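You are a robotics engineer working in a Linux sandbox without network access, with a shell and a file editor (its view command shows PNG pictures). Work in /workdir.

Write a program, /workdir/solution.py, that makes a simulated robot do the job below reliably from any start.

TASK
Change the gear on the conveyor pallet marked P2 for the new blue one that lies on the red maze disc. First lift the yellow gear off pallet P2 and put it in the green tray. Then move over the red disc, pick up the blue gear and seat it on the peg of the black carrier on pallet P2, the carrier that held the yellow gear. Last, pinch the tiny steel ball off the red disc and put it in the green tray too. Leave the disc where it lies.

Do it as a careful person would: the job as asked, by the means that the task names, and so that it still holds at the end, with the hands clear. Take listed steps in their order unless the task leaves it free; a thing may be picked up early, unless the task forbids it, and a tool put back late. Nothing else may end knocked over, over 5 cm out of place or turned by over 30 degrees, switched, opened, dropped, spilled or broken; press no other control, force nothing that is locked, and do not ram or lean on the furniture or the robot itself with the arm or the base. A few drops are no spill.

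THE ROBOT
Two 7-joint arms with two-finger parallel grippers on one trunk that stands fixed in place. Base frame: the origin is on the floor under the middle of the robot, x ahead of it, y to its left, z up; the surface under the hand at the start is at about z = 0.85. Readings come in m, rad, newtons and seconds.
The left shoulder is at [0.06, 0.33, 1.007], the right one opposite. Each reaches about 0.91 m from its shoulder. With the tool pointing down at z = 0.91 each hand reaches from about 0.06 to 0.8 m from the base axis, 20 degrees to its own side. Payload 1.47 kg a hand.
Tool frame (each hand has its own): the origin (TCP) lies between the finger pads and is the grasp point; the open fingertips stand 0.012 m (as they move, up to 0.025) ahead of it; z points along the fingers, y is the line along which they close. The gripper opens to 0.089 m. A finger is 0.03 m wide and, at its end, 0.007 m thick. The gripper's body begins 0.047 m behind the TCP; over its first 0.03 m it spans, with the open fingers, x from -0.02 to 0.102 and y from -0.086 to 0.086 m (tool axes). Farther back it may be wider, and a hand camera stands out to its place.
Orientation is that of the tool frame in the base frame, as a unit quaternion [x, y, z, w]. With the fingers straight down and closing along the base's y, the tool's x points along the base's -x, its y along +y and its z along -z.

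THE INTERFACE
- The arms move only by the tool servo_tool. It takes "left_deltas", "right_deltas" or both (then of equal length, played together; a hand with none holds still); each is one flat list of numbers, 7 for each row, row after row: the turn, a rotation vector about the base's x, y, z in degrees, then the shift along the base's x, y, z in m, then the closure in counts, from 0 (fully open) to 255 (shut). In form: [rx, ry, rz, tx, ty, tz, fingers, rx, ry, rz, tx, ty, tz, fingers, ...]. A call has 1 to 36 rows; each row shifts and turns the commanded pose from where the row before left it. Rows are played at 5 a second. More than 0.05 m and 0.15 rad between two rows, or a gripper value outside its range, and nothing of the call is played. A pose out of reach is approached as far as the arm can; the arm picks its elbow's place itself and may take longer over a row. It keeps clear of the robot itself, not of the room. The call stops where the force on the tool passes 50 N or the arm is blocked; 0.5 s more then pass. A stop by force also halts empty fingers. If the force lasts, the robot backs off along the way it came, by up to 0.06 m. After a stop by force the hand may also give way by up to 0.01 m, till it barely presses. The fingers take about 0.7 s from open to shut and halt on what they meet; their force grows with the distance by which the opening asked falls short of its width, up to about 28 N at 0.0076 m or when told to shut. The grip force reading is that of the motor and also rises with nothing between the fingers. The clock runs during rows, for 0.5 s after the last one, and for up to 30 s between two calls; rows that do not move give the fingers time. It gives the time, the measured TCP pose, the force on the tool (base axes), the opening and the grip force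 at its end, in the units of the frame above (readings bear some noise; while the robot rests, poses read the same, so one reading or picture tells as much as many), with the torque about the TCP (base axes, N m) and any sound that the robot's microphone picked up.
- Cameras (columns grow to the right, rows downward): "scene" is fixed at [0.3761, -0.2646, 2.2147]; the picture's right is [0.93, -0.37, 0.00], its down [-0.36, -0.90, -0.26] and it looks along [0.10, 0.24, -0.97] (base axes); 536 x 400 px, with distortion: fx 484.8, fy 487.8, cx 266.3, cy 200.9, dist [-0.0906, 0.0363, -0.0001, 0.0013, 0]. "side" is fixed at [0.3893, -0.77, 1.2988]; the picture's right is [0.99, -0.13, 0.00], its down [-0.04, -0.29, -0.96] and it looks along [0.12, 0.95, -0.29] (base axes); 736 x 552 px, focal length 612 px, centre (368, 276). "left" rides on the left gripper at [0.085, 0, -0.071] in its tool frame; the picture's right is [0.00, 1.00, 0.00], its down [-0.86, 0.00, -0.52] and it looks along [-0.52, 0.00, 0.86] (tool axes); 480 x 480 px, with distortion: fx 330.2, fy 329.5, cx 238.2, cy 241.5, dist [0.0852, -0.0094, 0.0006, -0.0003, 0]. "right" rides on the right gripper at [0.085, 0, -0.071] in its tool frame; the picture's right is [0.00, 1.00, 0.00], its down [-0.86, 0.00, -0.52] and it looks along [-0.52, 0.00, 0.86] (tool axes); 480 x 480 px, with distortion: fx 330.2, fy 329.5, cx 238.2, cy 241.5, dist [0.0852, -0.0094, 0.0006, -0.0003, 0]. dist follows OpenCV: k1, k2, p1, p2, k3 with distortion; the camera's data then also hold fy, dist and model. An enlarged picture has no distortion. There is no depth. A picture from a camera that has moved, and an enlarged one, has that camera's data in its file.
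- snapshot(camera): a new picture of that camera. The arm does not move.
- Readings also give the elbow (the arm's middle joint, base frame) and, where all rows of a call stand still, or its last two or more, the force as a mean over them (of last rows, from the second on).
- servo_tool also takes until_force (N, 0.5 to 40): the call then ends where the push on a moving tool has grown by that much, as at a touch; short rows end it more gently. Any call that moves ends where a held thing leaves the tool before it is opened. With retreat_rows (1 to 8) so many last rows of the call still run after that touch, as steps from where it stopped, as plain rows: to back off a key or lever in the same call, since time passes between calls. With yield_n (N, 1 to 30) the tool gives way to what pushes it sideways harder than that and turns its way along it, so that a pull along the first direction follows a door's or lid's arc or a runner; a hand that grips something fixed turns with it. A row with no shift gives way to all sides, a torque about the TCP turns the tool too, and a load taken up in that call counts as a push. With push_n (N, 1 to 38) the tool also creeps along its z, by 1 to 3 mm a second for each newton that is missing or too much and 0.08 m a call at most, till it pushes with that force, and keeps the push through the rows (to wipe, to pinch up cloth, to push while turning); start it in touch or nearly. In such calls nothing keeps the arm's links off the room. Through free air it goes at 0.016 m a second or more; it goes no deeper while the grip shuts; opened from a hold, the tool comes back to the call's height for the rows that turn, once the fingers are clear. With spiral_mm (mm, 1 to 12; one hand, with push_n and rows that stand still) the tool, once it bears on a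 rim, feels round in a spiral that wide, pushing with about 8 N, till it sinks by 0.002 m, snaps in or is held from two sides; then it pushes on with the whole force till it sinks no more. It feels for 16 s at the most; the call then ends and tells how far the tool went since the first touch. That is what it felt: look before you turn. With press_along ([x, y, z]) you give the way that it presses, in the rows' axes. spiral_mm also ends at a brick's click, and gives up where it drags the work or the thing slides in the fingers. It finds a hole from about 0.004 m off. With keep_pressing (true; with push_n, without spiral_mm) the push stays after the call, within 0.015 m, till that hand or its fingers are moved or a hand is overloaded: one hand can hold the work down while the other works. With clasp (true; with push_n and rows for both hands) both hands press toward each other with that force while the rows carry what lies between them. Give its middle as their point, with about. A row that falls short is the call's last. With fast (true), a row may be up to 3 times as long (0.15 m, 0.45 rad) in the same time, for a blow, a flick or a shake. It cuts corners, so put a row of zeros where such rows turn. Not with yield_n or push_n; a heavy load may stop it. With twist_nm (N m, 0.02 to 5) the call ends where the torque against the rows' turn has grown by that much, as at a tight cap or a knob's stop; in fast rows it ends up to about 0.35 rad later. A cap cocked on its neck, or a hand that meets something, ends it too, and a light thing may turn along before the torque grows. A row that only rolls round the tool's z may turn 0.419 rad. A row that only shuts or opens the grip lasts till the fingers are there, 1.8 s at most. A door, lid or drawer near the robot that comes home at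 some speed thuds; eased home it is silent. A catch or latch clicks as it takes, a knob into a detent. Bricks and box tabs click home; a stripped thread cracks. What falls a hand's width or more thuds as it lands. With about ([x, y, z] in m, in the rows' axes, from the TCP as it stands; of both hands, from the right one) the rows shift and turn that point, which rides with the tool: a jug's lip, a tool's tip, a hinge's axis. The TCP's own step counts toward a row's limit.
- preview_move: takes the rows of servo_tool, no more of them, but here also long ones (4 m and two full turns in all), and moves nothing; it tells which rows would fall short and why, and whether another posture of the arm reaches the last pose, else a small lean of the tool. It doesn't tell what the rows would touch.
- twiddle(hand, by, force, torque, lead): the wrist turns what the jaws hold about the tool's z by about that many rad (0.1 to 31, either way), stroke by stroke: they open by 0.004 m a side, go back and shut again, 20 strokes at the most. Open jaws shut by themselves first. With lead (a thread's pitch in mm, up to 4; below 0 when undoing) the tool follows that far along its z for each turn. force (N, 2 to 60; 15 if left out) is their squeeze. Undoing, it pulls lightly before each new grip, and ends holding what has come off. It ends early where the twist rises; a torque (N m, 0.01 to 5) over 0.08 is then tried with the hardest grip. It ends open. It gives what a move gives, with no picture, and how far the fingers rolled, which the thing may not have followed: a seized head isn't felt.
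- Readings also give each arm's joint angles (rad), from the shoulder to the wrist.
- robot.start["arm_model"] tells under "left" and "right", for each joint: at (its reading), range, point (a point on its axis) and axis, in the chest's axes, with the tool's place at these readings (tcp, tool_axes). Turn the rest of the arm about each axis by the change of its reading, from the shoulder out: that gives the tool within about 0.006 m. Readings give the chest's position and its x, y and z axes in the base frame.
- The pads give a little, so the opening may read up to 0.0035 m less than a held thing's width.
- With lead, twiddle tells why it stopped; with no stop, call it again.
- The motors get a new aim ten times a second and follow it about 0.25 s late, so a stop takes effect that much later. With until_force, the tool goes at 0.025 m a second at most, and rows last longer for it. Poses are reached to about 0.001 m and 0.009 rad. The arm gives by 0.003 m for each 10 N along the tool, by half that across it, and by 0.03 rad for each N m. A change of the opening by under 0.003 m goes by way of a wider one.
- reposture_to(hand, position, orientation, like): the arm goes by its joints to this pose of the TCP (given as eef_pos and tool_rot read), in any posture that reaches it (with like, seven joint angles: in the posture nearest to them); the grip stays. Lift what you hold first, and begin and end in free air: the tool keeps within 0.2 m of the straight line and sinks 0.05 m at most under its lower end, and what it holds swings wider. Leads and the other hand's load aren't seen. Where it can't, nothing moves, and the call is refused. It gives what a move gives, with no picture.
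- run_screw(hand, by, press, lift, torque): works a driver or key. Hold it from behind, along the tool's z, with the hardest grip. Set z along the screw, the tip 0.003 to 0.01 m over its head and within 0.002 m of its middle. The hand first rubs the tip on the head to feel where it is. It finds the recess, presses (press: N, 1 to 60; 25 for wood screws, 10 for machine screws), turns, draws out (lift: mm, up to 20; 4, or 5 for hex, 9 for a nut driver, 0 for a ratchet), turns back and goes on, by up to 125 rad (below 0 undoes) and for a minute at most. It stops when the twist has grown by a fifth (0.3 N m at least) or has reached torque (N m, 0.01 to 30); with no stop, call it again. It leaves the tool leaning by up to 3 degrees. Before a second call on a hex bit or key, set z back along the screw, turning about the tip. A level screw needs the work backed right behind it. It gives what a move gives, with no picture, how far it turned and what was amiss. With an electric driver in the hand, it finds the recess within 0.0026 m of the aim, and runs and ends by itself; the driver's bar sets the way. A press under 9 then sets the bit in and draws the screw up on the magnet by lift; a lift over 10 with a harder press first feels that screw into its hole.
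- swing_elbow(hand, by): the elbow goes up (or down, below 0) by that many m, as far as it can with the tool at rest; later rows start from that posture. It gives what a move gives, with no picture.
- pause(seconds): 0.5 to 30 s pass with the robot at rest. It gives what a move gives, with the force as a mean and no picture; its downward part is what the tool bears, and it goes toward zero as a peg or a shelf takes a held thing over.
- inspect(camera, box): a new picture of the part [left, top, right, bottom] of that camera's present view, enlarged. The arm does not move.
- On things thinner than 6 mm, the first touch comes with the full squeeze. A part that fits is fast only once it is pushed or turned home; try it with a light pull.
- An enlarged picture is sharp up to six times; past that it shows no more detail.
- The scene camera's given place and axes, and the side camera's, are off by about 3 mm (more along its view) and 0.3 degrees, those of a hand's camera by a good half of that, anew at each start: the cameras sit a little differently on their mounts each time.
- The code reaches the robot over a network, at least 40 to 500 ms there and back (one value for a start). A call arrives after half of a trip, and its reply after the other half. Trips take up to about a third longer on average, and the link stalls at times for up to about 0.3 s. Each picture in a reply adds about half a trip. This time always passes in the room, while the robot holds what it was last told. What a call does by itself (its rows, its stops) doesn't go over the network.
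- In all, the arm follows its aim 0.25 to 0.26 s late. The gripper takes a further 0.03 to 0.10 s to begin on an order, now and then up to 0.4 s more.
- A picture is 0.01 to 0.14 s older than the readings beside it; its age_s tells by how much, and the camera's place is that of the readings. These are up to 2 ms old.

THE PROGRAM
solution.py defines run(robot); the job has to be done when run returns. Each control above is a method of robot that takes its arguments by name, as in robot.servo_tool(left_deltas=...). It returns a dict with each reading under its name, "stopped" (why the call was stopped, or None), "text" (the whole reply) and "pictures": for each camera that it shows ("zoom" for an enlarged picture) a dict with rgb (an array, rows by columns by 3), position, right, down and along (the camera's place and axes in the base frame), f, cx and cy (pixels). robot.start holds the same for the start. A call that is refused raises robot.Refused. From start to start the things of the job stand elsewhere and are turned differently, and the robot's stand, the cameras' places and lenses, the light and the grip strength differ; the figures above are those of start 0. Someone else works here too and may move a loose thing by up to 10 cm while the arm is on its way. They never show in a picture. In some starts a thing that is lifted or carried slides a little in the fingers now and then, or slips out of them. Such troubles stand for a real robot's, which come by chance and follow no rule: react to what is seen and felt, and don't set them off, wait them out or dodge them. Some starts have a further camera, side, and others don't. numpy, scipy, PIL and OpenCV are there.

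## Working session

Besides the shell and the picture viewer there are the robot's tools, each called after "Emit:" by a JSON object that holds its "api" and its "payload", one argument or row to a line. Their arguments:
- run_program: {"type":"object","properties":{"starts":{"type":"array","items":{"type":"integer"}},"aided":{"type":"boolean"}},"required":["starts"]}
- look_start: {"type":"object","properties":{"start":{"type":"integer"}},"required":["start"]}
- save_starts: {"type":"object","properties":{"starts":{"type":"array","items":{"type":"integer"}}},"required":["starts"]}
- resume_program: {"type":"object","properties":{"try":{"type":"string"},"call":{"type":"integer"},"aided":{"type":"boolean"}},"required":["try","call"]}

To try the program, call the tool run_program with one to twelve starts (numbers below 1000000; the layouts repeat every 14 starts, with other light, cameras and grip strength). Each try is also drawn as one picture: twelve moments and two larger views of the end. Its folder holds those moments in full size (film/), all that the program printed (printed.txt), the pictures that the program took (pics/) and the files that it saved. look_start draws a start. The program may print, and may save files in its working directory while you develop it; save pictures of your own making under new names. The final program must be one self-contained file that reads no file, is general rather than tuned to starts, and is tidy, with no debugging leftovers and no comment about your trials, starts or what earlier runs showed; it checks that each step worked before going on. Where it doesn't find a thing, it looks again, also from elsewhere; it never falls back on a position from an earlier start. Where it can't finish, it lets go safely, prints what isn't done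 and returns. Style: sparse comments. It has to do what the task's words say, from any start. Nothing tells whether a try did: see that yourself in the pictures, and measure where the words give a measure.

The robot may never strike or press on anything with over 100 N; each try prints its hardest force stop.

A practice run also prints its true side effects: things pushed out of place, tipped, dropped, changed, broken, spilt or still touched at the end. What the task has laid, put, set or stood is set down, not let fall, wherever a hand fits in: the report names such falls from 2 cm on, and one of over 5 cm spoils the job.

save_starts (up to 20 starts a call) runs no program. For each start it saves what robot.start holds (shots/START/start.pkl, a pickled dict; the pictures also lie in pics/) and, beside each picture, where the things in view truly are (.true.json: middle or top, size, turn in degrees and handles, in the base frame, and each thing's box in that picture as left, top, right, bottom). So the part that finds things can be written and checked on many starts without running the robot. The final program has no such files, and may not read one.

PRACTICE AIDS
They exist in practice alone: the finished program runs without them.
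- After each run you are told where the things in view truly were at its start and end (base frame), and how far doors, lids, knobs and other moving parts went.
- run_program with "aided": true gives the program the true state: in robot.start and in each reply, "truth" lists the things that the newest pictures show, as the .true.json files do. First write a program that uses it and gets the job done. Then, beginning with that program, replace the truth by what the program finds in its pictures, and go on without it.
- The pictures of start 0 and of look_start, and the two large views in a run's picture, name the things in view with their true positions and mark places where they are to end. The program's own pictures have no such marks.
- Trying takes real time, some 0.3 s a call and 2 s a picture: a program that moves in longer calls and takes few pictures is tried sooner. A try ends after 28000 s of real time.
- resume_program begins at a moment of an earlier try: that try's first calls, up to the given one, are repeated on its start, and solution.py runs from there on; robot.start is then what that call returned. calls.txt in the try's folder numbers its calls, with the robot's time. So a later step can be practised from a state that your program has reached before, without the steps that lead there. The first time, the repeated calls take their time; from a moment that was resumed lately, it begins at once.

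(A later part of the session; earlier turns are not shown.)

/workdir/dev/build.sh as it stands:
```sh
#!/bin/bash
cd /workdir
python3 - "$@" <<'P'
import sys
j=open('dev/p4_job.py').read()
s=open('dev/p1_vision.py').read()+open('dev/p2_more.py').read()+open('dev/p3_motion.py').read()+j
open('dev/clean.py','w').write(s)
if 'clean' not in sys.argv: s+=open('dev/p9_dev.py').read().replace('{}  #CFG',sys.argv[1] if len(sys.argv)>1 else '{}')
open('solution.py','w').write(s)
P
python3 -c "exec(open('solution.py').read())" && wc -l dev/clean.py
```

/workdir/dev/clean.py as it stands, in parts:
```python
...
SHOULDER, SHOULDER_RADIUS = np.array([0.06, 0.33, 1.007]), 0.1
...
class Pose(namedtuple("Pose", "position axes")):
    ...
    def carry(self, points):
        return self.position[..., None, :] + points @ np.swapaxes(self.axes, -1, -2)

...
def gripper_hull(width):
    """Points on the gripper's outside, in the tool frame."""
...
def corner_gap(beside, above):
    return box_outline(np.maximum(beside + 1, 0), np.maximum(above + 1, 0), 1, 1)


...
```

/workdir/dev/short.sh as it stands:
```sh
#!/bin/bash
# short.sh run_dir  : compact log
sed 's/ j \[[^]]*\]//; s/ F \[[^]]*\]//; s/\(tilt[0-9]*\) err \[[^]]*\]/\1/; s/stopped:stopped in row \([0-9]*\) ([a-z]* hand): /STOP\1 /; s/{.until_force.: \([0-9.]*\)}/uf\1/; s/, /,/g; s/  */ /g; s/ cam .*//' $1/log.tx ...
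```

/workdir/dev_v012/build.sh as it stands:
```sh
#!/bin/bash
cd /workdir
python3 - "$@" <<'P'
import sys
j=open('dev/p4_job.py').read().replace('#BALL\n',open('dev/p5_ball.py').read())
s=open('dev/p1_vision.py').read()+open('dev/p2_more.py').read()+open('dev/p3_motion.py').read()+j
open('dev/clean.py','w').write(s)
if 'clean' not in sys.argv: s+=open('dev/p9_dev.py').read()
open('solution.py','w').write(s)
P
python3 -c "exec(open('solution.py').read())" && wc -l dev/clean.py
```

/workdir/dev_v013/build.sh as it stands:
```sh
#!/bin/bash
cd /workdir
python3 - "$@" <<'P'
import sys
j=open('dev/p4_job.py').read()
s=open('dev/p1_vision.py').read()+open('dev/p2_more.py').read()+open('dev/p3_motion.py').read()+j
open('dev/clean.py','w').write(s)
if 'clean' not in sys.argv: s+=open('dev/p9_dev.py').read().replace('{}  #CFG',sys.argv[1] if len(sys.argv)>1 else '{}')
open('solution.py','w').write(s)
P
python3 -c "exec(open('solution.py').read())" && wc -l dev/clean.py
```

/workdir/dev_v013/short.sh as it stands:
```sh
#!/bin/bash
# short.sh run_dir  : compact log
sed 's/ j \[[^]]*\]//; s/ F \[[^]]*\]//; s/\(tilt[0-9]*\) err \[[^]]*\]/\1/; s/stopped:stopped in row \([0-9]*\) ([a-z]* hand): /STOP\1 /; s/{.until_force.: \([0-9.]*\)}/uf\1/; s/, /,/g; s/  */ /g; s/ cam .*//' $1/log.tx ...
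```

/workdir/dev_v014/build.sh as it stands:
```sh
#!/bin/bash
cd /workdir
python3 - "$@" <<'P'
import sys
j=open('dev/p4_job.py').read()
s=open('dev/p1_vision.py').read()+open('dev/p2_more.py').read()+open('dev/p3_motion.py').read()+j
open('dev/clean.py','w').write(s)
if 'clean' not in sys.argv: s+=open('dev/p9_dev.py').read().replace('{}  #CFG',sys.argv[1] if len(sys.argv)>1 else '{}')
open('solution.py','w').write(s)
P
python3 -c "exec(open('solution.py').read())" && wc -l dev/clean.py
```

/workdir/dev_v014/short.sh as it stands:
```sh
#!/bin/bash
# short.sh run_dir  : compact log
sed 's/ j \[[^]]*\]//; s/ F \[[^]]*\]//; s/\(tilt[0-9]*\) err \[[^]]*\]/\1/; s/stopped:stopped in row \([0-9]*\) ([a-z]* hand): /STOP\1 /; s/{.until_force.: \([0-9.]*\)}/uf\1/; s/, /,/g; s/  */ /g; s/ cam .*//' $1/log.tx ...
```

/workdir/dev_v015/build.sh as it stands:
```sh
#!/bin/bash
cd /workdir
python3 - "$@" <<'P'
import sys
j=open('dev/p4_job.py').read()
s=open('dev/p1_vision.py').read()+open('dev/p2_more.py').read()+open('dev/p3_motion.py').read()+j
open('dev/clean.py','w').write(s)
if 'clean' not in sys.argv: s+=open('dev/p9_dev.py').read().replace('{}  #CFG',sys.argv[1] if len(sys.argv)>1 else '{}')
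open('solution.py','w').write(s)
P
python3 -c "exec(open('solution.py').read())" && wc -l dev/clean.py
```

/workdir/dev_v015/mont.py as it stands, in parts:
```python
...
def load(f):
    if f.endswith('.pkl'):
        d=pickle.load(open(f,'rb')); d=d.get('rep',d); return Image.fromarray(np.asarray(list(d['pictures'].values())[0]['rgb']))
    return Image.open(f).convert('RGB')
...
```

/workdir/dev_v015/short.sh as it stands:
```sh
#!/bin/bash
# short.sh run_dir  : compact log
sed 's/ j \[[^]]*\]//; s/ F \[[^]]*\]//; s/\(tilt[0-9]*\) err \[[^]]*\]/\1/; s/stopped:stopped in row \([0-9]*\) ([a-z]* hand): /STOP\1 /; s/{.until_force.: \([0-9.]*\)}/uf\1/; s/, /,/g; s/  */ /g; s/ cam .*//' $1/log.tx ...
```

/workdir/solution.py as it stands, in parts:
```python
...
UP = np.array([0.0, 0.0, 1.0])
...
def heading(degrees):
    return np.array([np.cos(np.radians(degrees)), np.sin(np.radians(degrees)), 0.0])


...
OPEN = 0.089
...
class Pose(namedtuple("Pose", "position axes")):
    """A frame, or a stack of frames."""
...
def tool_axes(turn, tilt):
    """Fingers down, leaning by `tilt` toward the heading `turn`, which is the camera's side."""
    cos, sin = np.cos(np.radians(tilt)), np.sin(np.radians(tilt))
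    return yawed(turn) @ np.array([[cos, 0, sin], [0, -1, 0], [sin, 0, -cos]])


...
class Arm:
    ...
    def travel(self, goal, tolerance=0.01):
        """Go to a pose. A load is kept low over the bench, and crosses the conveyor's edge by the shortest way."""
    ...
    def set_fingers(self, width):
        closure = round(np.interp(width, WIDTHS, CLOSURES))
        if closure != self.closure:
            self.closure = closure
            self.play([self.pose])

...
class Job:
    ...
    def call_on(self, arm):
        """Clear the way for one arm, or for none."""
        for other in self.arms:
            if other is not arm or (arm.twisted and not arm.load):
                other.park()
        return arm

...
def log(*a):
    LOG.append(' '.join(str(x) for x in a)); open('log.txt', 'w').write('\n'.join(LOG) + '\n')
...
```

```bash
cd /workdir && grep -v "picture\|truth" runs/040_start106/log.txt | sed -n 1,62p | cut -c1-400
```

```text
   #1 t7.4 l 34r [0.1993, 0.5795, 1.2081] az60 tilt0 err [-0.7, -0.5, 1.1] w 0.0889 j [-0.4, -0.6, -0.4, 1.8, -0.2, 1.9, 0.2] F [-0.7, -0.5, -0.3] 
   #2 t14.8 r 34r [0.1998, -0.5789, 1.2089] az-60 tilt0 err [-0.2, 1.1, 1.9] w 0.0889 j [-0.3, -0.6, -0.4, 1.8, -0.3, 1.9, 0.3] F [-0.4, 0.1, -0.1] 
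 see yellow gear True [0.583, -0.189, 1.028] err [-0.3, 5.3, 2.5] yaw 87 lean 0.0 sup 0.45 0.7s
 see blue gear True [0.319, -0.115, 0.892] err [9.2, -5.0, 0.5] yaw 90 lean 0.0 sup 0.57 0.4s
 see green tray True [0.25, 0.237, 0.885] err [0.7, 5.0, 0.0] yaw 142 lean 0.0 sup 0.55 0.1s
 see red disc True [0.295, -0.109, 0.862] err [5.4, 0.8, 0.0] yaw -130 lean 0.0 sup 0.60 0.2s
   #4 t19.7 l 14r [0.2069, 0.2579, 1.1519] az-26 tilt28 err [0.5, -0.3, -1.9] w 0.0889 j [0.2, -1.4, 0.0, 2.5, 0.1, 1.6, -0.2] F [-0.1, -0.6, -0.7] 
 see green tray True [0.25, 0.231, 0.885] err [0.5, -0.6, 0.0] yaw 143 lean 0.0 sup 0.97 0.1s
   #6 t23.7 l 15r [0.5412, -0.1443, 1.1381] az-45 tilt36 err [2.1, 1.2, -0.1] w 0.0889 j [0.3, 0.3, 0.6, 1.5, -0.2, 0.8, 0.1] F [0.4, 0.7, 0.4] 
 see yellow gear True [0.582, -0.193, 1.027] err [-0.9, 1.0, 0.9] yaw 87 lean 0.0 sup 0.85 0.2s
   #8 t25.0 l 2r [0.538, -0.1498, 1.1371] az-45 tilt36 err [-0.7, -0.3, 0.5] w 0.0889 j [0.3, 0.3, 0.6, 1.5, -0.2, 0.8, 0.1] F [0.0, 0.5, 0.5] 
 see yellow gear True [0.582, -0.193, 1.027] err [-0.8, 1.1, 0.9] yaw 87 lean 0.0 sup 0.87 0.2s
PLAN yellow gear ('right', 12, None) 4.6s
   #10 t37.4 l 34r [0.1994, 0.5793, 1.2069] az60 tilt0 err [-0.6, -0.7, -0.1] w 0.0889 j [-0.6, -0.5, -0.2, 1.8, -0.1, 1.9, 0.2] F [0.3, -0.6, 0.3] 
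   #11 t42.2 r 21r [0.5809, -0.1946, 1.0894] az57 tilt12 err [-1.3, -1.7, -0.9] w 0.0889 j [0.4, 0.1, -0.2, 1.6, 0.2, 1.3, -0.8] F [0.0, 0.5, 0.7] 
 see yellow gear True [0.583, -0.192, 1.027] err [0.0, 1.8, 1.0] yaw 127 lean 0.0 sup 0.86 0.2s
   #13 t43.7 r 3r [0.5826, -0.1919, 1.082] az57 tilt12 err [-0.4, 0.3, 0.7] w 0.0889 j [0.4, 0.1, -0.2, 1.7, 0.2, 1.3, -0.8] F [1.3, 0.7, -0.3] {'until_force': 6}
   #14 t45.0 r 4r [0.5835, -0.1908, 1.0696] az57 tilt12 err [0.5, 1.4, 0.3] w 0.0889 j [0.4, 0.1, -0.2, 1.7, 0.2, 1.2, -0.9] F [0.0, -0.3, -0.1] {'until_force': 6}
 see yellow gear True [0.583, -0.192, 1.027] err [0.0, 2.2, 0.7] yaw 127 lean 0.0 sup 0.81 0.2s
   #16 t48.0 r 10r [0.5836, -0.1933, 1.0305] az57 tilt12 err [0.6, -1.5, -0.5] w 0.0889 j [0.4, 0.1, -0.2, 1.8, 0.2, 1.1, -0.9] F [-1.2, -0.2, -0.4] {'until_force': 6}
   #17 t49.4 r 1r [0.584, -0.1935, 1.031] az57 tilt12 err [0.4, -0.2, 0.5] w 0.0824 j [0.4, 0.1, -0.2, 1.8, 0.2, 1.1, -0.9] F [0.3, -0.6, 2.5] 
   #18 t51.4 r 7r [0.5847, -0.1926, 1.061] az57 tilt12 err [0.7, 0.9, 0.0] w 0.0824 j [0.4, 0.1, -0.2, 1.7, 0.2, 1.2, -0.9] F [-0.1, 0.7, -1.1] {'until_force': 20}
 load [0.585, -0.192, 1.057] err [0.5, 1.2, 1.1] hold [-0.3, -0.6, 4.0] tilt 13.1 cam [0.5, -0.1]
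   #20 t63.1 r 36r [0.2491, 0.2438, 0.9722] az80 tilt13 err [0.5, -0.3, -1.2] w 0.0824 j [0.9, 0.3, 0.4, 1.7, -0.1, 0.9, -0.1] F [-0.6, -1.0, 0.0] 
 load [0.249, 0.245, 0.968] err [-0.4, 1.5, 0.3] hold [-0.3, -0.6, 4.0] tilt 13.1 cam [0.5, -0.1]
 see green tray True [0.249, 0.233, 0.885] err [-0.3, 1.3, 0.0] yaw 143 lean 0.0 sup 0.51 0.2s
   #22 t71.4 r 18r [0.2487, 0.2419, 0.9047] az81 tilt13 err [-0.1, -2.2, 1.3] w 0.0824 j [0.9, 0.4, 0.4, 1.8, -0.2, 0.7, -0.1] F [0.0, 0.4, -0.8] {'until_force': 6}
   #23 t72.8 r 4r [0.2484, 0.2448, 0.8916] az81 tilt13 err [-0.4, 0.7, 0.2] w 0.0824 j [0.9, 0.4, 0.4, 1.8, -0.2, 0.7, -0.0] F [0.4, -0.2, -0.4] {'until_force': 6}
   #24 t75.1 r 13r [0.2487, 0.2448, 0.8777] az80 tilt13 err [-0.1, 0.7, 16.3] w 0.0824 j [0.9, 0.4, 0.4, 1.9, -0.2, 0.7, -0.0] F [-0.4, 1.0, -0.4] {'until_force': 3.5} stopped:stopped in row 9 (right hand): the force on the tool changed
   #25 t76.0 r 1r [0.2487, 0.2448, 0.8777] az80 tilt13 err [0.0, 0.0, 0.0] w 0.089 j [0.9, 0.4, 0.4, 1.9, -0.2, 0.7, -0.0] F [0.0, -0.5, 0.4] 
   #26 t78.2 r 8r [0.2488, 0.2438, 0.9142] az80 tilt13 err [0.1, -1.0, -0.5] w 0.089 j [0.9, 0.4, 0.4, 1.8, -0.2, 0.8, -0.0] F [0.7, -0.1, 0.6] {'until_force': 20}
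   #27 t79.1 r 10r [0.2489, 0.2434, 0.922] az80 tilt13 err [14.8, 41.2, -68.9] w 0.089 j [0.9, 0.4, 0.4, 1.8, -0.2, 0.8, -0.0] F [0.0, 0.2, 0.4]  right hand out of reach, approached as far as the arm can:row 1 (row 1: the arm would meet the other arm; short by 0.0
TROUBLE the right hand fell short
   #28 t79.9 r 9r [0.2489, 0.2435, 0.922] az80 tilt13 err [2.2, 26.7, -74.1] w 0.089 j [0.9, 0.4, 0.4, 1.8, -0.2, 0.8, -0.0] F [0.0, 0.0, 0.1]  right hand out of reach, approached as far as the arm can:row 1 (row 1: the arm would meet the other arm; short by 0.0
TROUBLE the right hand fell short
   #29 t80.7 r 10r [0.2489, 0.2435, 0.922] az80 tilt13 err [-5.3, 26.2, -74.1] w 0.089 j [0.9, 0.4, 0.4, 1.8, -0.2, 0.8, -0.0] F [0.1, -0.1, -0.1]  right hand out of reach, approached as far as the arm can:row 1 (row 1: the arm would meet the other arm; short by 0.0
TROUBLE the right hand fell short
   #30 t81.5 r 10r [0.2488, 0.2435, 0.922] az80 tilt13 err [3.9, 59.3, -61.5] w 0.089 j [0.9, 0.4, 0.4, 1.8, -0.2, 0.8, -0.0] F [-1.0, -0.1, -0.2]  right hand out of reach, approached as far as the arm can:row 1 (row 1: the arm would meet the other arm; short by 0.0
TROUBLE the right hand fell short
   #31 t82.4 r 14r [0.2489, 0.2435, 0.922] az80 tilt13 err [25.5, 36.1, -68.9] w 0.089 j [0.9, 0.4, 0.4, 1.8, -0.2, 0.8, -0.0] F [0.8, 0.4, -0.2]  right hand out of reach, approached as far as the arm can:row 1 (row 1: the arm would meet the other arm; short by 0.0
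TROUBLE the right hand fell short
   #32 t83.2 r 11r [0.2489, 0.2435, 0.922] az80 tilt13 err [-12.4, 23.7, -74.1] w 0.089 j [0.9, 0.4, 0.4, 1.8, -0.2, 0.8, -0.0] F [-0.1, 0.6, -0.6]  right hand out of reach, approached as far as the arm can:row 1 (row 1: the arm would meet the other arm; short by 0.0
TROUBLE the right hand fell short
   #33 t84.0 r 11r [0.2489, 0.2435, 0.922] az80 tilt13 err [4.2, 8.9, -77.0] w 0.089 j [0.9, 0.4, 0.4, 1.8, -0.2, 0.8, -0.0] F [-0.1, 0.1, -0.7]  right hand out of reach, approached as far as the arm can:row 1 (row 1: the arm would meet the other arm; short by 0.0
TROUBLE the right hand fell short
   #34 t84.8 r 11r [0.2489, 0.2435, 0.922] az80 tilt13 err [-12.0, 58.1, -61.5] w 0.089 j [0.9, 0.4, 0.4, 1.8, -0.2, 0.8, -0.0] F [0.7, 0.2, -0.4]  right hand out of reach, approached as far as the arm can:row 1 (row 1: the arm would meet the other arm; short by 0.0
TROUBLE the right hand fell short
   #35 t85.6 r 14r [0.2489, 0.2435, 0.922] az80 tilt13 err [6.9, 7.6, -77.0] w 0.089 j [0.9, 0.4, 0.4, 1.8, -0.2, 0.8, -0.0] F [-0.4, 0.0, 0.4]  right hand out of reach, approached as far as the arm can:row 1 (row 1: the arm would meet the other arm; short by 0.0
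TROUBLE the right hand fell short
   #36 t86.4 r 15r [0.2489, 0.2435, 0.922] az80 tilt13 err [-7.0, 6.5, -77.0] w 0.089 j [0.9, 0.4, 0.4, 1.8, -0.2, 0.8, -0.0] F [0.5, 0.2, -0.5]  right hand out of reach, approached as far as the arm can:row 1 (row 1: the arm would meet the other arm; short by 0.0
TROUBLE the right hand fell short
   #37 t87.3 r 18r [0.2489, 0.2435, 0.922] az80 tilt13 err [-9.0, 4.3, -77.0] w 0.089 j [0.9, 0.4, 0.4, 1.8, -0.2, 0.8, -0.0] F [0.3, -0.5, 0.6]  right hand out of reach, approached as far as the arm can:row 1 (row 1: the arm would meet the other arm; short by 0.0
TROUBLE the right hand fell short
   #38 t88.1 r 14r [0.2489, 0.2435, 0.922] az80 tilt13 err [-29.8, 31.9, -68.9] w 0.089 j [0.9, 0.4, 0.4, 1.8, -0.2, 0.8, -0.0] F [0.3, 0.3, -0.4]  right hand out of reach, approached as far as the arm can:row 1 (row 1: the arm would meet the other arm; short by 0.0
TROUBLE the right hand fell short
   #39 t88.9 r 36r [0.2489, 0.2435, 0.922] az80 tilt13 err [-55.4, 796.2, -266.2] w 0.089 j [0.9, 0.4, 0.4, 1.8, -0.2, 0.8, -0.0] F [0.2, 0.5, 0.0]  right hand out of reach, approached as far as the arm can:row 1 (row 1: the arm would meet the other arm; short by 0.0
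   #40 t89.7 r 6r [0.2489, 0.2435, 0.922] az80 tilt13 err [104.3, 27.3, -18.8] w 0.089 j [0.9, 0.4, 0.4, 1.8, -0.2, 0.8, -0.0] F [0.1, -0.5, 0.3]  right hand out of reach, approached as far as the arm can:row 1 (row 1: the arm would meet the other arm; short by 0.0
TROUBLE the right hand fell short
   #41 t90.5 r 36r [0.2488, 0.2435, 0.922] az80 tilt13 err [-55.5, 796.2, -266.2] w 0.089 j [0.9, 0.4, 0.4, 1.8, -0.2, 0.8, -0.0] F [-0.9, 0.3, 0.1]  right hand out of reach, approached as far as the arm can:row 1 (row 1: the arm would meet the other arm; short by 0.0
   #42 t91.3 r 6r [0.2489, 0.2435, 0.922] az80 tilt13 err [104.4, 27.3, -18.8] w 0.089 j [0.9, 0.4, 0.4, 1.8, -0.2, 0.8, -0.0] F [0.2, 0.2, 0.4]  right hand out of reach, approached as far as the arm can:row 1 (row 1: the arm would meet the other arm; short by 0.0
TROUBLE the right hand fell short
   #43 t92.1 r 36r [0.2489, 0.2435, 0.922] az80 tilt13 err [-55.4, 796.2, -266.2] w 0.089 j [0.9, 0.4, 0.4, 1.8, -0.2, 0.8, -0.0] F [0.6, -1.0, -0.2]  right hand out of reach, approached as far as the arm can:row 1 (row 1: the arm would meet the other arm; short by 0.0
```

```bash
cd /workdir && dev/short.sh runs/040_start111 | grep -B14 -A12 TROUBLE | cut -c1-160; echo ======; dev/short.sh runs/040_start101 | grep -B7 -A9 TROUBLE | cut -c1-160
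```

```text
 truth steel ball [0.427,0.207,0.884] tilt 1
 #79 t156.8 l 18r [0.4276,0.2059,0.9052] az-80 tilt0 w 0.008 uf6
 truth steel ball [0.428,0.207,0.872] tilt 2
 #80 t158.0 l 3r [0.4275,0.2058,0.8937] az-80 tilt0 w 0.008 uf6
 truth steel ball [0.429,0.208,0.858] tilt 2
 #81 t160.1 l 12r [0.4293,0.206,0.8792] az-80 tilt0 w 0.008 uf3.5 STOP8 the force on the tool changed 
 #82 t161.1 l 1r [0.4293,0.206,0.8792] az-80 tilt0 w 0.0227 
 #83 t162.2 l 2r [0.4292,0.206,0.8877] az-80 tilt0 w 0.0227 uf20
 #84 t165.6 l 13r [0.4021,0.215,0.9803] az-18 tilt20 w 0.0227 
 #85 t167.0 l 1r [0.4021,0.2151,0.9804] az-19 tilt20 w 0.0888 
 ball True [0.43,0.208,0.858] err [0.7,-0.4,0.0] sup 0.75 0.7s
 #88 t171.6 l 15r [0.1997,0.5794,1.2079] az60 tilt0 w 0.0888 
 see yellow gear True [0.409,0.283,0.878] err [-15.1,4.9,6.5] yaw 40 lean 0.0 sup 0.76 0.7s
 see blue gear True [0.738,-0.125,0.878] err [54.9,16.6,-147.5] yaw 99 lean 0.0 sup 0.35 0.2s
TROUBLE no hand can get a view of the place
 see yellow gear True [0.409,0.283,0.878] err [-15.1,5.0,6.5] yaw 40 lean 0.0 sup 0.75 2.1s
 see blue gear True [0.741,-0.123,0.878] err [57.6,18.7,-147.5] yaw 93 lean 0.0 sup 0.42 0.3s
======
PLAN yellow gear ('left',12,None) 1.3s
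 #31 t76.7 r 36r [0.2194,-0.581,1.1992] az-57 tilt1 w 0.0889 
 #32 t77.6 r 2r [0.2004,-0.5794,1.2058] az-60 tilt0 w 0.0889 
 truth 9-tooth gear [0.505,0.172,0.869] tilt 0
 #33 t82.0 l 18r [0.5323,0.2487,0.9351] az-10 tilt12 w 0.0888 
 truth 9-tooth gear [0.501,0.158,0.868] tilt 0
 see yellow gear False 6.4s
TROUBLE the left hand does not see the yellow gear under it
 #35 t90.0 l 4r [0.4885,0.2611,0.9859] az-10 tilt28 w 0.0888 
 see yellow gear True [0.502,0.159,0.868] err [0.7,0.6,0.5] yaw 61 lean 0.0 sup 0.79 0.7s
PLAN yellow gear ('left',12,None) 0.8s
 #37 t93.5 l 7r [0.5005,0.1586,0.9336] az-49 tilt12 w 0.0888 
 see yellow gear True [0.501,0.159,0.869] err [0.1,0.6,0.8] yaw 61 lean 0.0 sup 0.94 0.1s
 #39 t94.9 l 3r [0.5014,0.159,0.9222] az-49 tilt12 w 0.0888 uf6
 #40 t96.1 l 3r [0.5011,0.1584,0.912] az-49 tilt12 w 0.0888 uf6
 see yellow gear True [0.501,0.159,0.869] err [0.0,0.7,0.7] yaw 61 lean 0.0 sup 0.91 0.2s
 #42 t99.0 l 10r [0.5014,0.1583,0.8726] az-49 tilt12 w 0.0888 uf6
 #43 t100.7 l 1r [0.5012,0.1586,0.8727] az-49 tilt12 w 0.0824 
 truth 9-tooth gear [0.502,0.159,0.898] tilt 0
 #44 t102.6 l 7r [0.5018,0.1588,0.9022] az-49 tilt12 w 0.0824 uf20
 load [0.502,0.159,0.898] err [-0.4,-0.1,0.2] hold [-1.0,0.1,3.9] tilt 12.2
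 truth 9-tooth gear [0.499,0.214,0.868] tilt 0
 #46 t108.0 l 13r [0.4917,0.3531,0.9685] az-23 tilt12 w 0.0 STOP11 the held thing left the tool;
TROUBLE the yellow gear slipped out of the left hand
 #47 t109.2 l 1r [0.4912,0.3486,0.9687] az-23 tilt12 w 0.0159 
 #48 t111.4 l 8r [0.447,0.3514,0.9856] az3 tilt28 w 0.0159 
 #49 t112.8 l 1r [0.447,0.3515,0.9855] az3 tilt28 w 0.0888 
 see yellow gear True [0.5,0.215,0.871] err [0.6,0.9,3.0] yaw 29 lean 0.0 sup 0.52 4.3s
PLAN yellow gear ('left',12,None) 0.9s
 #51 t120.0 l 6r [0.5004,0.2137,0.9339] az-21 tilt12 w 0.0888 
 see yellow gear True [0.5,0.215,0.869] err [0.7,0.5,0.7] yaw 29 lean 0.0 sup 0.93 0.1s
 #53 t121.4 l 3r [0.4994,0.2145,0.9237] az-21 tilt12 w 0.0888 uf6
 #54 t122.8 l 4r [0.4997,0.2152,0.9108] az-21 tilt12 w 0.0888 uf6
--
 #56 t125.6 l 10r [0.4984,0.2153,0.8728] az-21 tilt12 w 0.0888 uf6
 #57 t127.1 l 1r [0.4988,0.2149,0.8729] az-21 tilt12 w 0.0823 
 truth 9-tooth gear [0.5,0.213,0.881] tilt 4
 #58 t129.0 l 7r [0.4991,0.2145,0.9032] az-21 tilt12 w 0.0823 uf20
 load [0.5,0.213,0.882] err [0.3,0.4,1.5] hold [-2.9,0.5,20.6] tilt 8.1
 truth 9-tooth gear [0.485,0.199,0.868] tilt 0
 #60 t132.1 l 13r [0.4951,0.2645,0.9848] az-13 tilt11 w 0.0001 STOP7 the held thing left the tool; 
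TROUBLE the yellow gear slipped out of the left hand
 #61 t133.1 l 1r [0.4953,0.2625,0.985] az-13 tilt11 w 0.016 
 #62 t134.5 l 4r [0.4491,0.2699,0.9826] az-9 tilt28 w 0.016 
 #63 t135.8 l 1r [0.4493,0.2699,0.9827] az-8 tilt28 w 0.0884 
 see yellow gear True [0.486,0.2,0.869] err [1.0,0.5,0.8] yaw 68 lean 0.0 sup 0.90 0.5s
PLAN yellow gear ('left',12,None) 1.1s
 #65 t138.9 l 4r [0.4847,0.2008,0.9338] az-22 tilt12 w 0.0884 
 see yellow gear True [0.486,0.2,0.869] err [0.6,0.5,0.9] yaw 107 lean 0.0 sup 0.95 0.1s
 #67 t140.3 l 3r [0.4867,0.1994,0.9239] az-23 tilt12 w 0.0884 uf6
 #68 t141.7 l 4r [0.4855,0.1995,0.9109] az-23 tilt12 w 0.0884 uf6
```

```bash
cd /workdir && grep -h "would meet" runs/*/log.txt | sed 's/.*right hand out\|.*left hand out//' | cut -c1-120 | sort | uniq -c | sort -rn | head; grep -c "would meet" runs/*/log.txt | grep -v ":0"
dev/build.sh clean >/dev/null; cat >> solution.py <<'P'

import pickle, re
def run(robot):
    job = Job(robot); job.call_on(None)
    L, R = job.arms
    out = []
    for arm, other in ((R, L),):
        arm.travel(Pose(np.array([0.33, -0.05*arm.side, 1.15]), tool_axes(-45*arm.side, 0)))
        for width in (OPEN, 0.02):
            arm.set_fingers(width)
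            for z in (0.9, 0.95, 1.0, 1.06, 1.15):
                for bear in (-20, -50):
                    for turn, tilt in ((80, 12), (40, 12), (0, 12), (120, 12), (80, 28), (160, 0)):
                        way = heading(bear * -arm.side)
                        p0 = other.shoulder * [1, 1, 0] + 0.29 * way + z * UP
                        A = tool_axes(turn * -arm.side, tilt); cur = arm.pose
                        rv = Rotation.from_matrix(A @ cur.axes.T).as_rotvec(degrees=True)
                        rows = [[*rv, *(p0 - cur.position), arm.closure]] + [[0, 0, 0, *(-0.005 * way), arm.closure]] * 32
                        r = robot.preview_move(**{arm.name + '_deltas': np.ravel(rows).tolist()})
                        out.append(dict(width=width, z=z, bear=bear, turn=turn, tilt=tilt, p0=p0, A=A, way=way, text=r['text'], oj=other.joints))
    pickle.dump(out, open('probe.pkl', 'wb'))
    print(out[0]['text'][:600]); print(out[25]['text'][:600])
P
```

```text
     37  of reach, approached as far as the arm can:row 1 (row 1: the arm would meet the other arm; short by 0.0
     15  of reach, approached as far as the arm can:row 1 (row 1: the arm would meet the robot's body; short by 
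      3  of reach, approached as far as the arm can:row 9 (row 9: the arm would meet the robot's body; short by 
      2  of reach, approached as far as the arm can:row 2 (row 2: the arm would meet the other arm; short by 0.0
      1  of reach, approached as far as the arm can:row 4 (row 4: the arm would meet the other arm; short by 0.0
runs/008_start8/log.txt:2
runs/009_start2/log.txt:6
runs/009_start4/log.txt:6
runs/009_start6/log.txt:6
runs/015_start36/log.txt:2
runs/040_start106/log.txt:36
```

Emit:
{"api": "run_program", "payload": {
  "starts": [106],
  "aided": true
}}

```text
start 106: the program ran to its end; ended at 30 s after 124 calls; force stops 0; side effects: none; picture: runs/041_start106/film.png
truly, at the start (base frame, m): 9-tooth gear middle [0.583, -0.194, 1.026], turned -73.0 degrees; good tray top [0.249, 0.232, 0.854], turned 143.0 degrees; 12-tooth gear middle [0.31, -0.11, 0.892], turned -90.0 degrees; carrier top [0.582, -0.193, 1.008], turned -90.0 degrees; steel ball middle [0.217, -0.147, 0.878], turned 112.0 degrees; gear carrier middle [0.582, -0.193, 1.015], turned -90.0 degrees; conveyor pallet middle [0.582, -0.193, 0.995], turned -90.0 degrees; maze disc middle [0.29, -0.11, 0.862], turned -90.0 degrees; conveyor pallet middle [0.583, 0.167, 0.995], turned -90.0 degrees; passed-parts tray middle [0.249, 0.232, 0.885], turned 143.0 degrees
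truly, at the end (base frame, m): 9-tooth gear middle [0.583, -0.194, 1.026], turned -73.0 degrees; good tray top [0.249, 0.232, 0.854], turned 143.0 degrees; 12-tooth gear middle [0.31, -0.11, 0.892], turned -90.0 degrees; carrier top [0.582, -0.193, 1.008], turned -90.0 degrees; steel ball middle [0.217, -0.147, 0.878], turned 112.0 degrees; conveyor pallet middle [0.583, 0.167, 0.995], turned -90.0 degrees; maze disc middle [0.29, -0.11, 0.862], turned -90.0 degrees; passed-parts tray middle [0.249, 0.232, 0.885], turned 143.0 degrees; gear carrier middle [0.582, -0.193, 1.015], turned -90.0 degrees; conveyor pallet middle [0.582, -0.193, 0.995], turned -90.0 degrees
truly, parts that move: start button slides from 0 (shut) to 4 (open) mm: -0 at the start, -0 to -0 on the way, -0 at the end; mode switch turns from 0 (shut) to 90 (open) degrees: 0 at the start, 0 to 0 on the way, 0 at the end; stop button slides from 0 (shut) to 4 (open) mm: -0 at the start, -0 to -0 on the way, -0 at the end; loading stop switch turns from 0 (shut) to 90 (open) degrees: 0 at the start, 0 to 0 on the way, 0 at the end; jog button slides from 0 (shut) to 4 (open) mm: -0 at the start, -0 to -0 on the way, -0 at the end; inspection stop switch turns from 0 (shut) to 90 (open) degrees: 0 at the start, 0 to 0 on the way, 0 at the end; check button slides from 0 (shut) to 4 (open) mm: -0 at the start, -0 to -0 on the way, -0 at the end; ring light switch turns from 0 (shut) to 90 (open) degrees: 0 at the start, 0 to 0 on the way, 0 at the end
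right hand would fall short: row 25, 26, 27, 28, 29, 30, 31, 32, 33 (row 25: the arm would meet the other arm; short by 0.005 m and 0.0 rad; no clear posture reaches the last pose from here)
right hand would fall short: row 33 (row 33: the arm would meet the other arm; short by 0.006 m and 0.0 rad; no clear posture reaches the last pose from here)
```

```bash
cd /workdir && grep -m2 "would meet" runs/040_start106/log.txt | cut -c150-600; python3 - <<'P'
import pickle,re,numpy as np
exec(open('dev/clean.py').read())
out=pickle.load(open('runs/041_start106/probe.pkl','rb'))
print(out[0]['oj'])
for o in out:
    m=re.search(r'fall short: row (\d+).*?\(row \d+: (.*?);',o['text'])
    if not m: print(o['width'],o['z'],o['bear'],o['turn'],o['tilt'],'free'); continue
    n=int(m[1]); p=o['p0']-o['way']*0.005*(n-1.5)
    H=Pose(p,o['A']).carry(gripper_hull(o['width']))
    r=np.hypot(H[:,0]-0.06,H[:,1]-0.33); 
    gap=corner_gap(r-SHOULDER_RADIUS,H[:,2]-SHOULDER[2]-0.1); i=gap.argmin()
    print(o['width'],o['z'],o['bear'],o['turn'],o['tilt'],'row',n,m[2][-14:],'tcp %.3f'%np.hypot(p[0]-.06,p[1]-.33),'gap %.3f at z %.2f'%(gap[i],H[i,2]))
P
```

```text
ht hand out of reach, approached as far as the arm can:row 1 (row 1: the arm would meet the other arm; short by 0.0
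 hand out of reach, approached as far as the arm can:row 1 (row 1: the arm would meet the other arm; short by 0.0
[-0.447 -0.576 -0.349  1.81  -0.195  1.873  0.246]
0.089 0.9 -20 80 12 row 25  the other arm tcp 0.172 gap -0.018 at z 0.96
0.089 0.9 -20 40 12 row 27  the other arm tcp 0.162 gap -0.028 at z 0.96
0.089 0.9 -20 0 12 row 24  the other arm tcp 0.177 gap -0.019 at z 1.07
0.089 0.9 -20 120 12 row 30  the other arm tcp 0.147 gap -0.023 at z 0.98
0.089 0.9 -20 80 28 row 25  the other arm tcp 0.172 gap -0.010 at z 0.96
0.089 0.9 -20 160 0 row 20  the other arm tcp 0.197 gap -0.014 at z 0.96
0.089 0.9 -50 80 12 row 25  the other arm tcp 0.172 gap 0.013 at z 0.98
0.089 0.9 -50 40 12 row 18  the other arm tcp 0.207 gap 0.015 at z 0.96
0.089 0.9 -50 0 12 row 22  the other arm tcp 0.187 gap -0.000 at z 1.07
0.089 0.9 -50 120 12 row 17  the other arm tcp 0.212 gap 0.015 at z 0.98
0.089 0.9 -50 80 28 row 30  the other arm tcp 0.147 gap -0.003 at z 1.01
0.089 0.9 -50 160 0 row 15  the other arm tcp 0.222 gap 0.022 at z 0.96
0.089 0.95 -20 80 12 row 23  the other arm tcp 0.182 gap -0.008 at z 1.01
0.089 0.95 -20 40 12 row 28  the other arm tcp 0.158 gap -0.033 at z 1.01
0.089 0.95 -20 0 12 row 27  the other arm tcp 0.162 gap -0.021 at z 1.06
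0.089 0.95 -20 120 12 row 28  the other arm tcp 0.158 gap -0.015 at z 1.03
0.089 0.95 -20 80 28 row 22  the other arm tcp 0.187 gap 0.004 at z 1.01
0.089 0.95 -20 160 0 row 22  the other arm tcp 0.187 gap -0.023 at z 1.01
0.089 0.95 -50 80 12 row 23  the other arm tcp 0.182 gap 0.022 at z 1.03
0.089 0.95 -50 40 12 row 16  the other arm tcp 0.217 gap 0.025 at z 1.01
0.089 0.95 -50 0 12 row 21  the other arm tcp 0.192 gap 0.010 at z 1.12
0.089 0.95 -50 120 12 row 20  the other arm tcp 0.197 gap -0.000 at z 1.03
0.089 0.95 -50 80 28 row 26  the other arm tcp 0.167 gap 0.015 at z 1.06
0.089 0.95 -50 160 0 row 14  the other arm tcp 0.227 gap 0.027 at z 1.01
0.089 1.0 -20 80 12 row 29  the other arm tcp 0.152 gap -0.037 at z 1.06
0.089 1.0 -20 40 12 row 33  the other arm tcp 0.132 gap -0.052 at z 1.05
0.089 1.0 -20 0 12 free
0.089 1.0 -20 120 12 row 29  the other arm tcp 0.152 gap -0.019 at z 1.08
0.089 1.0 -20 80 28 row 26  the other arm tcp 0.167 gap -0.014 at z 1.06
0.089 1.0 -20 160 0 free
0.089 1.0 -50 80 12 row 22  the other arm tcp 0.187 gap 0.026 at z 1.08
0.089 1.0 -50 40 12 row 19  the other arm tcp 0.202 gap 0.010 at z 1.06
0.089 1.0 -50 0 12 row 23  the other arm tcp 0.182 gap 0.001 at z 1.06
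0.089 1.0 -50 120 12 row 29  the other arm tcp 0.152 gap -0.026 at z 1.08
0.089 1.0 -50 80 28 row 23  the other arm tcp 0.182 gap 0.029 at z 1.11
0.089 1.0 -50 160 0 row 16  the other arm tcp 0.217 gap 0.018 at z 1.06
0.089 1.06 -20 80 12 free
0.089 1.06 -20 40 12 free
0.089 1.06 -20 0 12 free
0.089 1.06 -20 120 12 free
0.089 1.06 -20 80 28 row 31  the other arm tcp 0.142 gap -0.017 at z 1.07
0.089 1.06 -20 160 0 free
0.089 1.06 -50 80 12 row 25  the other arm tcp 0.172 gap 0.017 at z 1.11
0.089 1.06 -50 40 12 row 25  the other arm tcp 0.172 gap -0.005 at z 1.10
0.089 1.06 -50 0 12 row 28  the other arm tcp 0.157 gap -0.007 at z 1.10
0.089 1.06 -50 120 12 row 29  the other arm tcp 0.152 gap 0.029 at z 1.14
0.089 1.06 -50 80 28 row 25  the other arm tcp 0.172 gap 0.022 at z 1.07
0.089 1.06 -50 160 0 row 22  the other arm tcp 0.187 gap 0.015 at z 1.12
0.089 1.15 -20 80 12 free
0.089 1.15 -20 40 12 free
0.089 1.15 -20 0 12 row 18 m is stretched tcp 0.207 gap 0.088 at z 1.14
0.089 1.15 -20 120 12 free
0.089 1.15 -20 80 28 free
0.089 1.15 -20 160 0 row 1 m is stretched tcp 0.292 gap 0.133 at z 1.21
0.089 1.15 -50 80 12 free
0.089 1.15 -50 40 12 free
0.089 1.15 -50 0 12 free
0.089 1.15 -50 120 12 free
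0.089 1.15 -50 80 28 free
0.089 1.15 -50 160 0 free
0.02 0.9 -20 80 12 row 30  the other arm tcp 0.147 gap -0.010 at z 0.95
0.02 0.9 -20 40 12 row 26  the other arm tcp 0.167 gap -0.005 at z 1.07
0.02 0.9 -20 0 12 row 24  the other arm tcp 0.177 gap -0.019 at z 1.07
0.02 0.9 -20 120 12 row 32  the other arm tcp 0.137 gap -0.031 at z 0.98
0.02 0.9 -20 80 28 row 29  the other arm tcp 0.152 gap -0.001 at z 0.95
0.02 0.9 -20 160 0 row 20  the other arm tcp 0.197 gap -0.014 at z 0.96
0.02 0.9 -50 80 12 row 25  the other arm tcp 0.172 gap 0.013 at z 0.98
0.02 0.9 -50 40 12 row 23  the other arm tcp 0.182 gap 0.025 at z 0.95
0.02 0.9 -50 0 12 row 21  the other arm tcp 0.192 gap 0.004 at z 1.07
0.02 0.9 -50 120 12 row 16  the other arm tcp 0.217 gap 0.020 at z 0.98
0.02 0.9 -50 80 28 row 29  the other arm tcp 0.152 gap 0.001 at z 1.01
0.02 0.9 -50 160 0 row 14  the other arm tcp 0.227 gap 0.027 at z 0.96
0.02 0.95 -20 80 12 row 28  the other arm tcp 0.158 gap -0.000 at z 1.00
0.02 0.95 -20 40 12 row 28  the other arm tcp 0.158 gap -0.009 at z 1.02
0.02 0.95 -20 0 12 row 27  the other arm tcp 0.162 gap -0.021 at z 1.06
0.02 0.95 -20 120 12 row 30  the other arm tcp 0.147 gap -0.023 at z 1.03
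0.02 0.95 -20 80 28 row 28  the other arm tcp 0.158 gap 0.004 at z 1.00
0.02 0.95 -20 160 0 row 22  the other arm tcp 0.187 gap -0.023 at z 1.01
0.02 0.95 -50 80 12 row 24  the other arm tcp 0.177 gap 0.017 at z 1.03
0.02 0.95 -50 40 12 row 21  the other arm tcp 0.192 gap 0.035 at z 1.00
0.02 0.95 -50 0 12 row 21  the other arm tcp 0.192 gap 0.010 at z 1.12
0.02 0.95 -50 120 12 row 20  the other arm tcp 0.197 gap -0.000 at z 1.03
0.02 0.95 -50 80 28 row 27  the other arm tcp 0.162 gap 0.010 at z 1.06
0.02 0.95 -50 160 0 row 13  the other arm tcp 0.232 gap 0.032 at z 1.01
0.02 1.0 -20 80 12 row 32  the other arm tcp 0.137 gap -0.020 at z 1.05
0.02 1.0 -20 40 12 row 33  the other arm tcp 0.132 gap -0.034 at z 1.07
0.02 1.0 -20 0 12 row 33  the other arm tcp 0.132 gap -0.041 at z 1.07
0.02 1.0 -20 120 12 row 33  the other arm tcp 0.132 gap -0.028 at z 1.08
0.02 1.0 -20 80 28 row 30  the other arm tcp 0.147 gap -0.006 at z 1.05
0.02 1.0 -20 160 0 free
0.02 1.0 -50 80 12 row 24  the other arm tcp 0.177 gap 0.017 at z 1.08
0.02 1.0 -50 40 12 row 22  the other arm tcp 0.187 gap 0.030 at z 1.05
0.02 1.0 -50 0 12 row 23  the other arm tcp 0.182 gap 0.013 at z 1.07
0.02 1.0 -50 120 12 row 29  the other arm tcp 0.152 gap -0.026 at z 1.08
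0.02 1.0 -50 80 28 row 26  the other arm tcp 0.167 gap 0.015 at z 1.11
0.02 1.0 -50 160 0 row 16  the other arm tcp 0.217 gap 0.018 at z 1.06
0.02 1.06 -20 80 12 free
0.02 1.06 -20 40 12 free
0.02 1.06 -20 0 12 free
0.02 1.06 -20 120 12 free
0.02 1.06 -20 80 28 free
0.02 1.06 -20 160 0 free
0.02 1.06 -50 80 12 row 29  the other arm tcp 0.152 gap 0.005 at z 1.11
0.02 1.06 -50 40 12 row 29  the other arm tcp 0.152 gap -0.002 at z 1.10
0.02 1.06 -50 0 12 row 28  the other arm tcp 0.157 gap -0.004 at z 1.10
0.02 1.06 -50 120 12 row 30  the other arm tcp 0.147 gap 0.026 at z 1.04
0.02 1.06 -50 80 28 row 30  the other arm tcp 0.147 gap 0.012 at z 1.11
0.02 1.06 -50 160 0 row 22  the other arm tcp 0.187 gap 0.015 at z 1.12
0.02 1.15 -20 80 12 free
0.02 1.15 -20 40 12 free
0.02 1.15 -20 0 12 row 16 m is stretched tcp 0.217 gap 0.102 at z 1.13
0.02 1.15 -20 120 12 free
0.02 1.15 -20 80 28 free
0.02 1.15 -20 160 0 row 1 m is stretched tcp 0.292 gap 0.133 at z 1.21
0.02 1.15 -50 80 12 free
0.02 1.15 -50 40 12 free
0.02 1.15 -50 0 12 free
0.02 1.15 -50 120 12 free
0.02 1.15 -50 80 28 free
0.02 1.15 -50 160 0 free
```

```bash
cd /workdir && sed -i 's/for bear in (-20, -50):/for bear in (-58, -66, -76):/; s/for z in (0.9, 0.95, 1.0, 1.06, 1.15):/for z in (0.88, 0.92, 0.96, 1.0, 1.04, 1.08, 1.12):/' solution.py && python3 - <<'P'
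import re,glob,numpy as np
rows=[]
for f in sorted(glob.glob('runs/0[1234]*/log.txt')):
    L=open(f).read().split('\n')
    if any('FORCED' in l for l in L): continue
    base=None; cur=None
    for i,l in enumerate(L):
        if l.startswith('PLAN'):
            m=re.match(r"PLAN (\w+) gear \('\w+', (\d+)",l); tilt=int(m[2]) if m else None; part=m[1] if m else None; cur=None
        m=re.match(r' load .* hold \[(.*?)\] tilt ([\d.]+)',l)
        if m and part:
            h=np.array(eval(m[1])); cur=[f,part,tilt,h,float(m[2]),False]; rows.append(cur)
        if 'slipped out' in l and l.startswith('TROUBLE'):
            if cur: cur[5]=True
            else: rows.append([f,part,tilt,np.zeros(3)*np.nan,0,True])
            cur=None
nom={}
for p in ('yellow','blue'):
    for t in (0,12,22,30,38,48):
        H=[r[3] for r in rows if r[1]==p and r[2]==t and np.isfinite(r[3]).all()]
        if H: nom[p,t]=np.percentile(np.array(H),25,axis=0)*[0,0,1]+np.median(H,axis=0)*[1,1,0]
S=[(np.linalg.norm(r[3]-nom[r[1],r[2]]),r[5],r) for r in rows if (r[1],r[2]) in nom]
for lo,hi in ((0,4),(4,8),(8,12),(12,16),(16,20),(20,99)):
    s=[x for x in S if lo<=x[0]<hi]; print(lo,hi,len(s),sum(x[1] for x in s))
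for x in S:
    if x[1]: print(round(x[0],1),x[2][0],x[2][1],x[2][2],x[2][3],x[2][4])
P
```

```text
0 4 283 3
4 8 30 0
8 12 18 1
12 16 18 0
16 20 9 1
20 99 5 1
nan runs/013_start18/log.txt yellow 30 [nan nan nan] 0
nan runs/013_start20/log.txt blue 30 [nan nan nan] 0
nan runs/014_start25/log.txt yellow 22 [nan nan nan] 0
1.3 runs/019_start40/log.txt yellow 22 [-3.6  0.1  6.5] 22.2
10.4 runs/019_start40/log.txt yellow 22 [-4.   0.6 15.8] 21.8
1.1 runs/019_start44/log.txt blue 30 [-5.4 -0.1 10.2] 30.3
24.8 runs/033_start109/log.txt yellow 12 [-6.6 -0.1 28.5] 12.2
0.5 runs/040_start101/log.txt yellow 12 [-1.   0.1  3.9] 12.2
16.4 runs/040_start101/log.txt yellow 12 [-2.9  0.5 20.6] 8.1
```

Emit:
{"api": "run_program", "payload": {
  "starts": [106],
  "aided": true
}}

```text
start 106: the program ran to its end; ended at 40 s after 256 calls; force stops 0; side effects: none; picture: runs/042_start106/film.png
truly, at the start (base frame, m): 9-tooth gear middle [0.583, -0.194, 1.026], turned -73.0 degrees; good tray top [0.249, 0.232, 0.854], turned 143.0 degrees; 12-tooth gear middle [0.31, -0.11, 0.892], turned -90.0 degrees; carrier top [0.582, -0.193, 1.008], turned -90.0 degrees; steel ball middle [0.217, -0.147, 0.878], turned 112.0 degrees; gear carrier middle [0.582, -0.193, 1.015], turned -90.0 degrees; conveyor pallet middle [0.582, -0.193, 0.995], turned -90.0 degrees; maze disc middle [0.29, -0.11, 0.862], turned -90.0 degrees; conveyor pallet middle [0.583, 0.167, 0.995], turned -90.0 degrees; passed-parts tray middle [0.249, 0.232, 0.885], turned 143.0 degrees
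truly, at the end (base frame, m): 9-tooth gear middle [0.583, -0.194, 1.026], turned -73.0 degrees; good tray top [0.249, 0.232, 0.854], turned 143.0 degrees; 12-tooth gear middle [0.31, -0.11, 0.892], turned -90.0 degrees; carrier top [0.582, -0.193, 1.008], turned -90.0 degrees; steel ball middle [0.217, -0.147, 0.878], turned 112.0 degrees; conveyor pallet middle [0.583, 0.167, 0.995], turned -90.0 degrees; maze disc middle [0.29, -0.11, 0.862], turned -90.0 degrees; passed-parts tray middle [0.249, 0.232, 0.885], turned 143.0 degrees; gear carrier middle [0.582, -0.193, 1.015], turned -90.0 degrees; conveyor pallet middle [0.582, -0.193, 0.995], turned -90.0 degrees
truly, parts that move: start button slides from 0 (shut) to 4 (open) mm: -0 at the start, -0 to -0 on the way, -0 at the end; mode switch turns from 0 (shut) to 90 (open) degrees: 0 at the start, 0 to 0 on the way, 0 at the end; stop button slides from 0 (shut) to 4 (open) mm: -0 at the start, -0 to -0 on the way, -0 at the end; loading stop switch turns from 0 (shut) to 90 (open) degrees: 0 at the start, 0 to 0 on the way, 0 at the end; jog button slides from 0 (shut) to 4 (open) mm: -0 at the start, -0 to -0 on the way, -0 at the end; inspection stop switch turns from 0 (shut) to 90 (open) degrees: 0 at the start, 0 to 0 on the way, 0 at the end; check button slides from 0 (shut) to 4 (open) mm: -0 at the start, -0 to -0 on the way, -0 at the end; ring light switch turns from 0 (shut) to 90 (open) degrees: 0 at the start, 0 to 0 on the way, 0 at the end
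right hand would fall short: row 27, 28, 29, 30, 31, 32, 33 (row 27: the arm would meet the other arm; short by 0.006 m and 0.0 rad; no clear posture reaches the last pose from here; it does with the tool turned by [0.419, 0.297, 0.07] rad about the base axes)
right hand would fall short: row 19, 20, 21, 22, 23, 24, 25, 26, 27, 28, 29, 30, 31, 32, 33 (row 19: the arm would meet the other arm; short by 0.006 m and 0.0 rad; no clear posture reaches the last pose from here)
```

```bash
cd /workdir && python3 - <<'P'
import pickle,re,numpy as np
exec(open('dev/clean.py').read())
out=pickle.load(open('runs/042_start106/probe.pkl','rb'))
res=[]
for o in out:
    m=re.search(r'fall short: row (\d+).*?\(row \d+: (.*?);',o['text'])
    if not m or 'other arm' not in m[2]: continue
    n=int(m[1]); p=o['p0']-o['way']*0.005*(n-1.0)
    H=Pose(p,o['A']).carry(gripper_hull(o['width']))
    r=np.hypot(H[:,0]-0.06,H[:,1]-0.33)
    res.append([round(r[H[:,2]<top].min(),3) if (H[:,2]<top).any() else 9 for top in (1.13,1.16,1.19)]+[o['width'],o['z'],o['bear'],o['turn'],o['tilt'],n])
res.sort(key=lambda r:-r[1]); print(len(res))
for r in res[:14]: print(*r)
P
```

```text
241
0.143 0.143 0.143 0.02 1.0 -76 0 12 18
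0.14 0.14 0.131 0.02 1.0 -76 160 0 19
0.14 0.14 0.099 0.02 1.08 -76 80 28 25
0.139 0.139 0.139 0.02 1.0 -66 40 12 20
0.138 0.138 0.099 0.089 1.08 -76 80 28 25
0.138 0.138 0.138 0.02 0.88 -76 0 12 19
0.137 0.137 0.137 0.02 0.88 -66 0 12 18
0.137 0.137 0.137 0.02 0.96 -58 40 12 20
0.137 0.137 0.137 0.02 0.96 -76 40 12 21
0.137 0.137 0.137 0.02 1.0 -76 40 12 21
0.134 0.134 0.109 0.089 1.08 -66 80 28 24
0.134 0.134 0.134 0.089 1.12 -76 80 12 26
0.134 0.134 0.134 0.02 0.96 -66 40 12 21
0.133 0.133 0.133 0.089 1.12 -76 80 28 26
```

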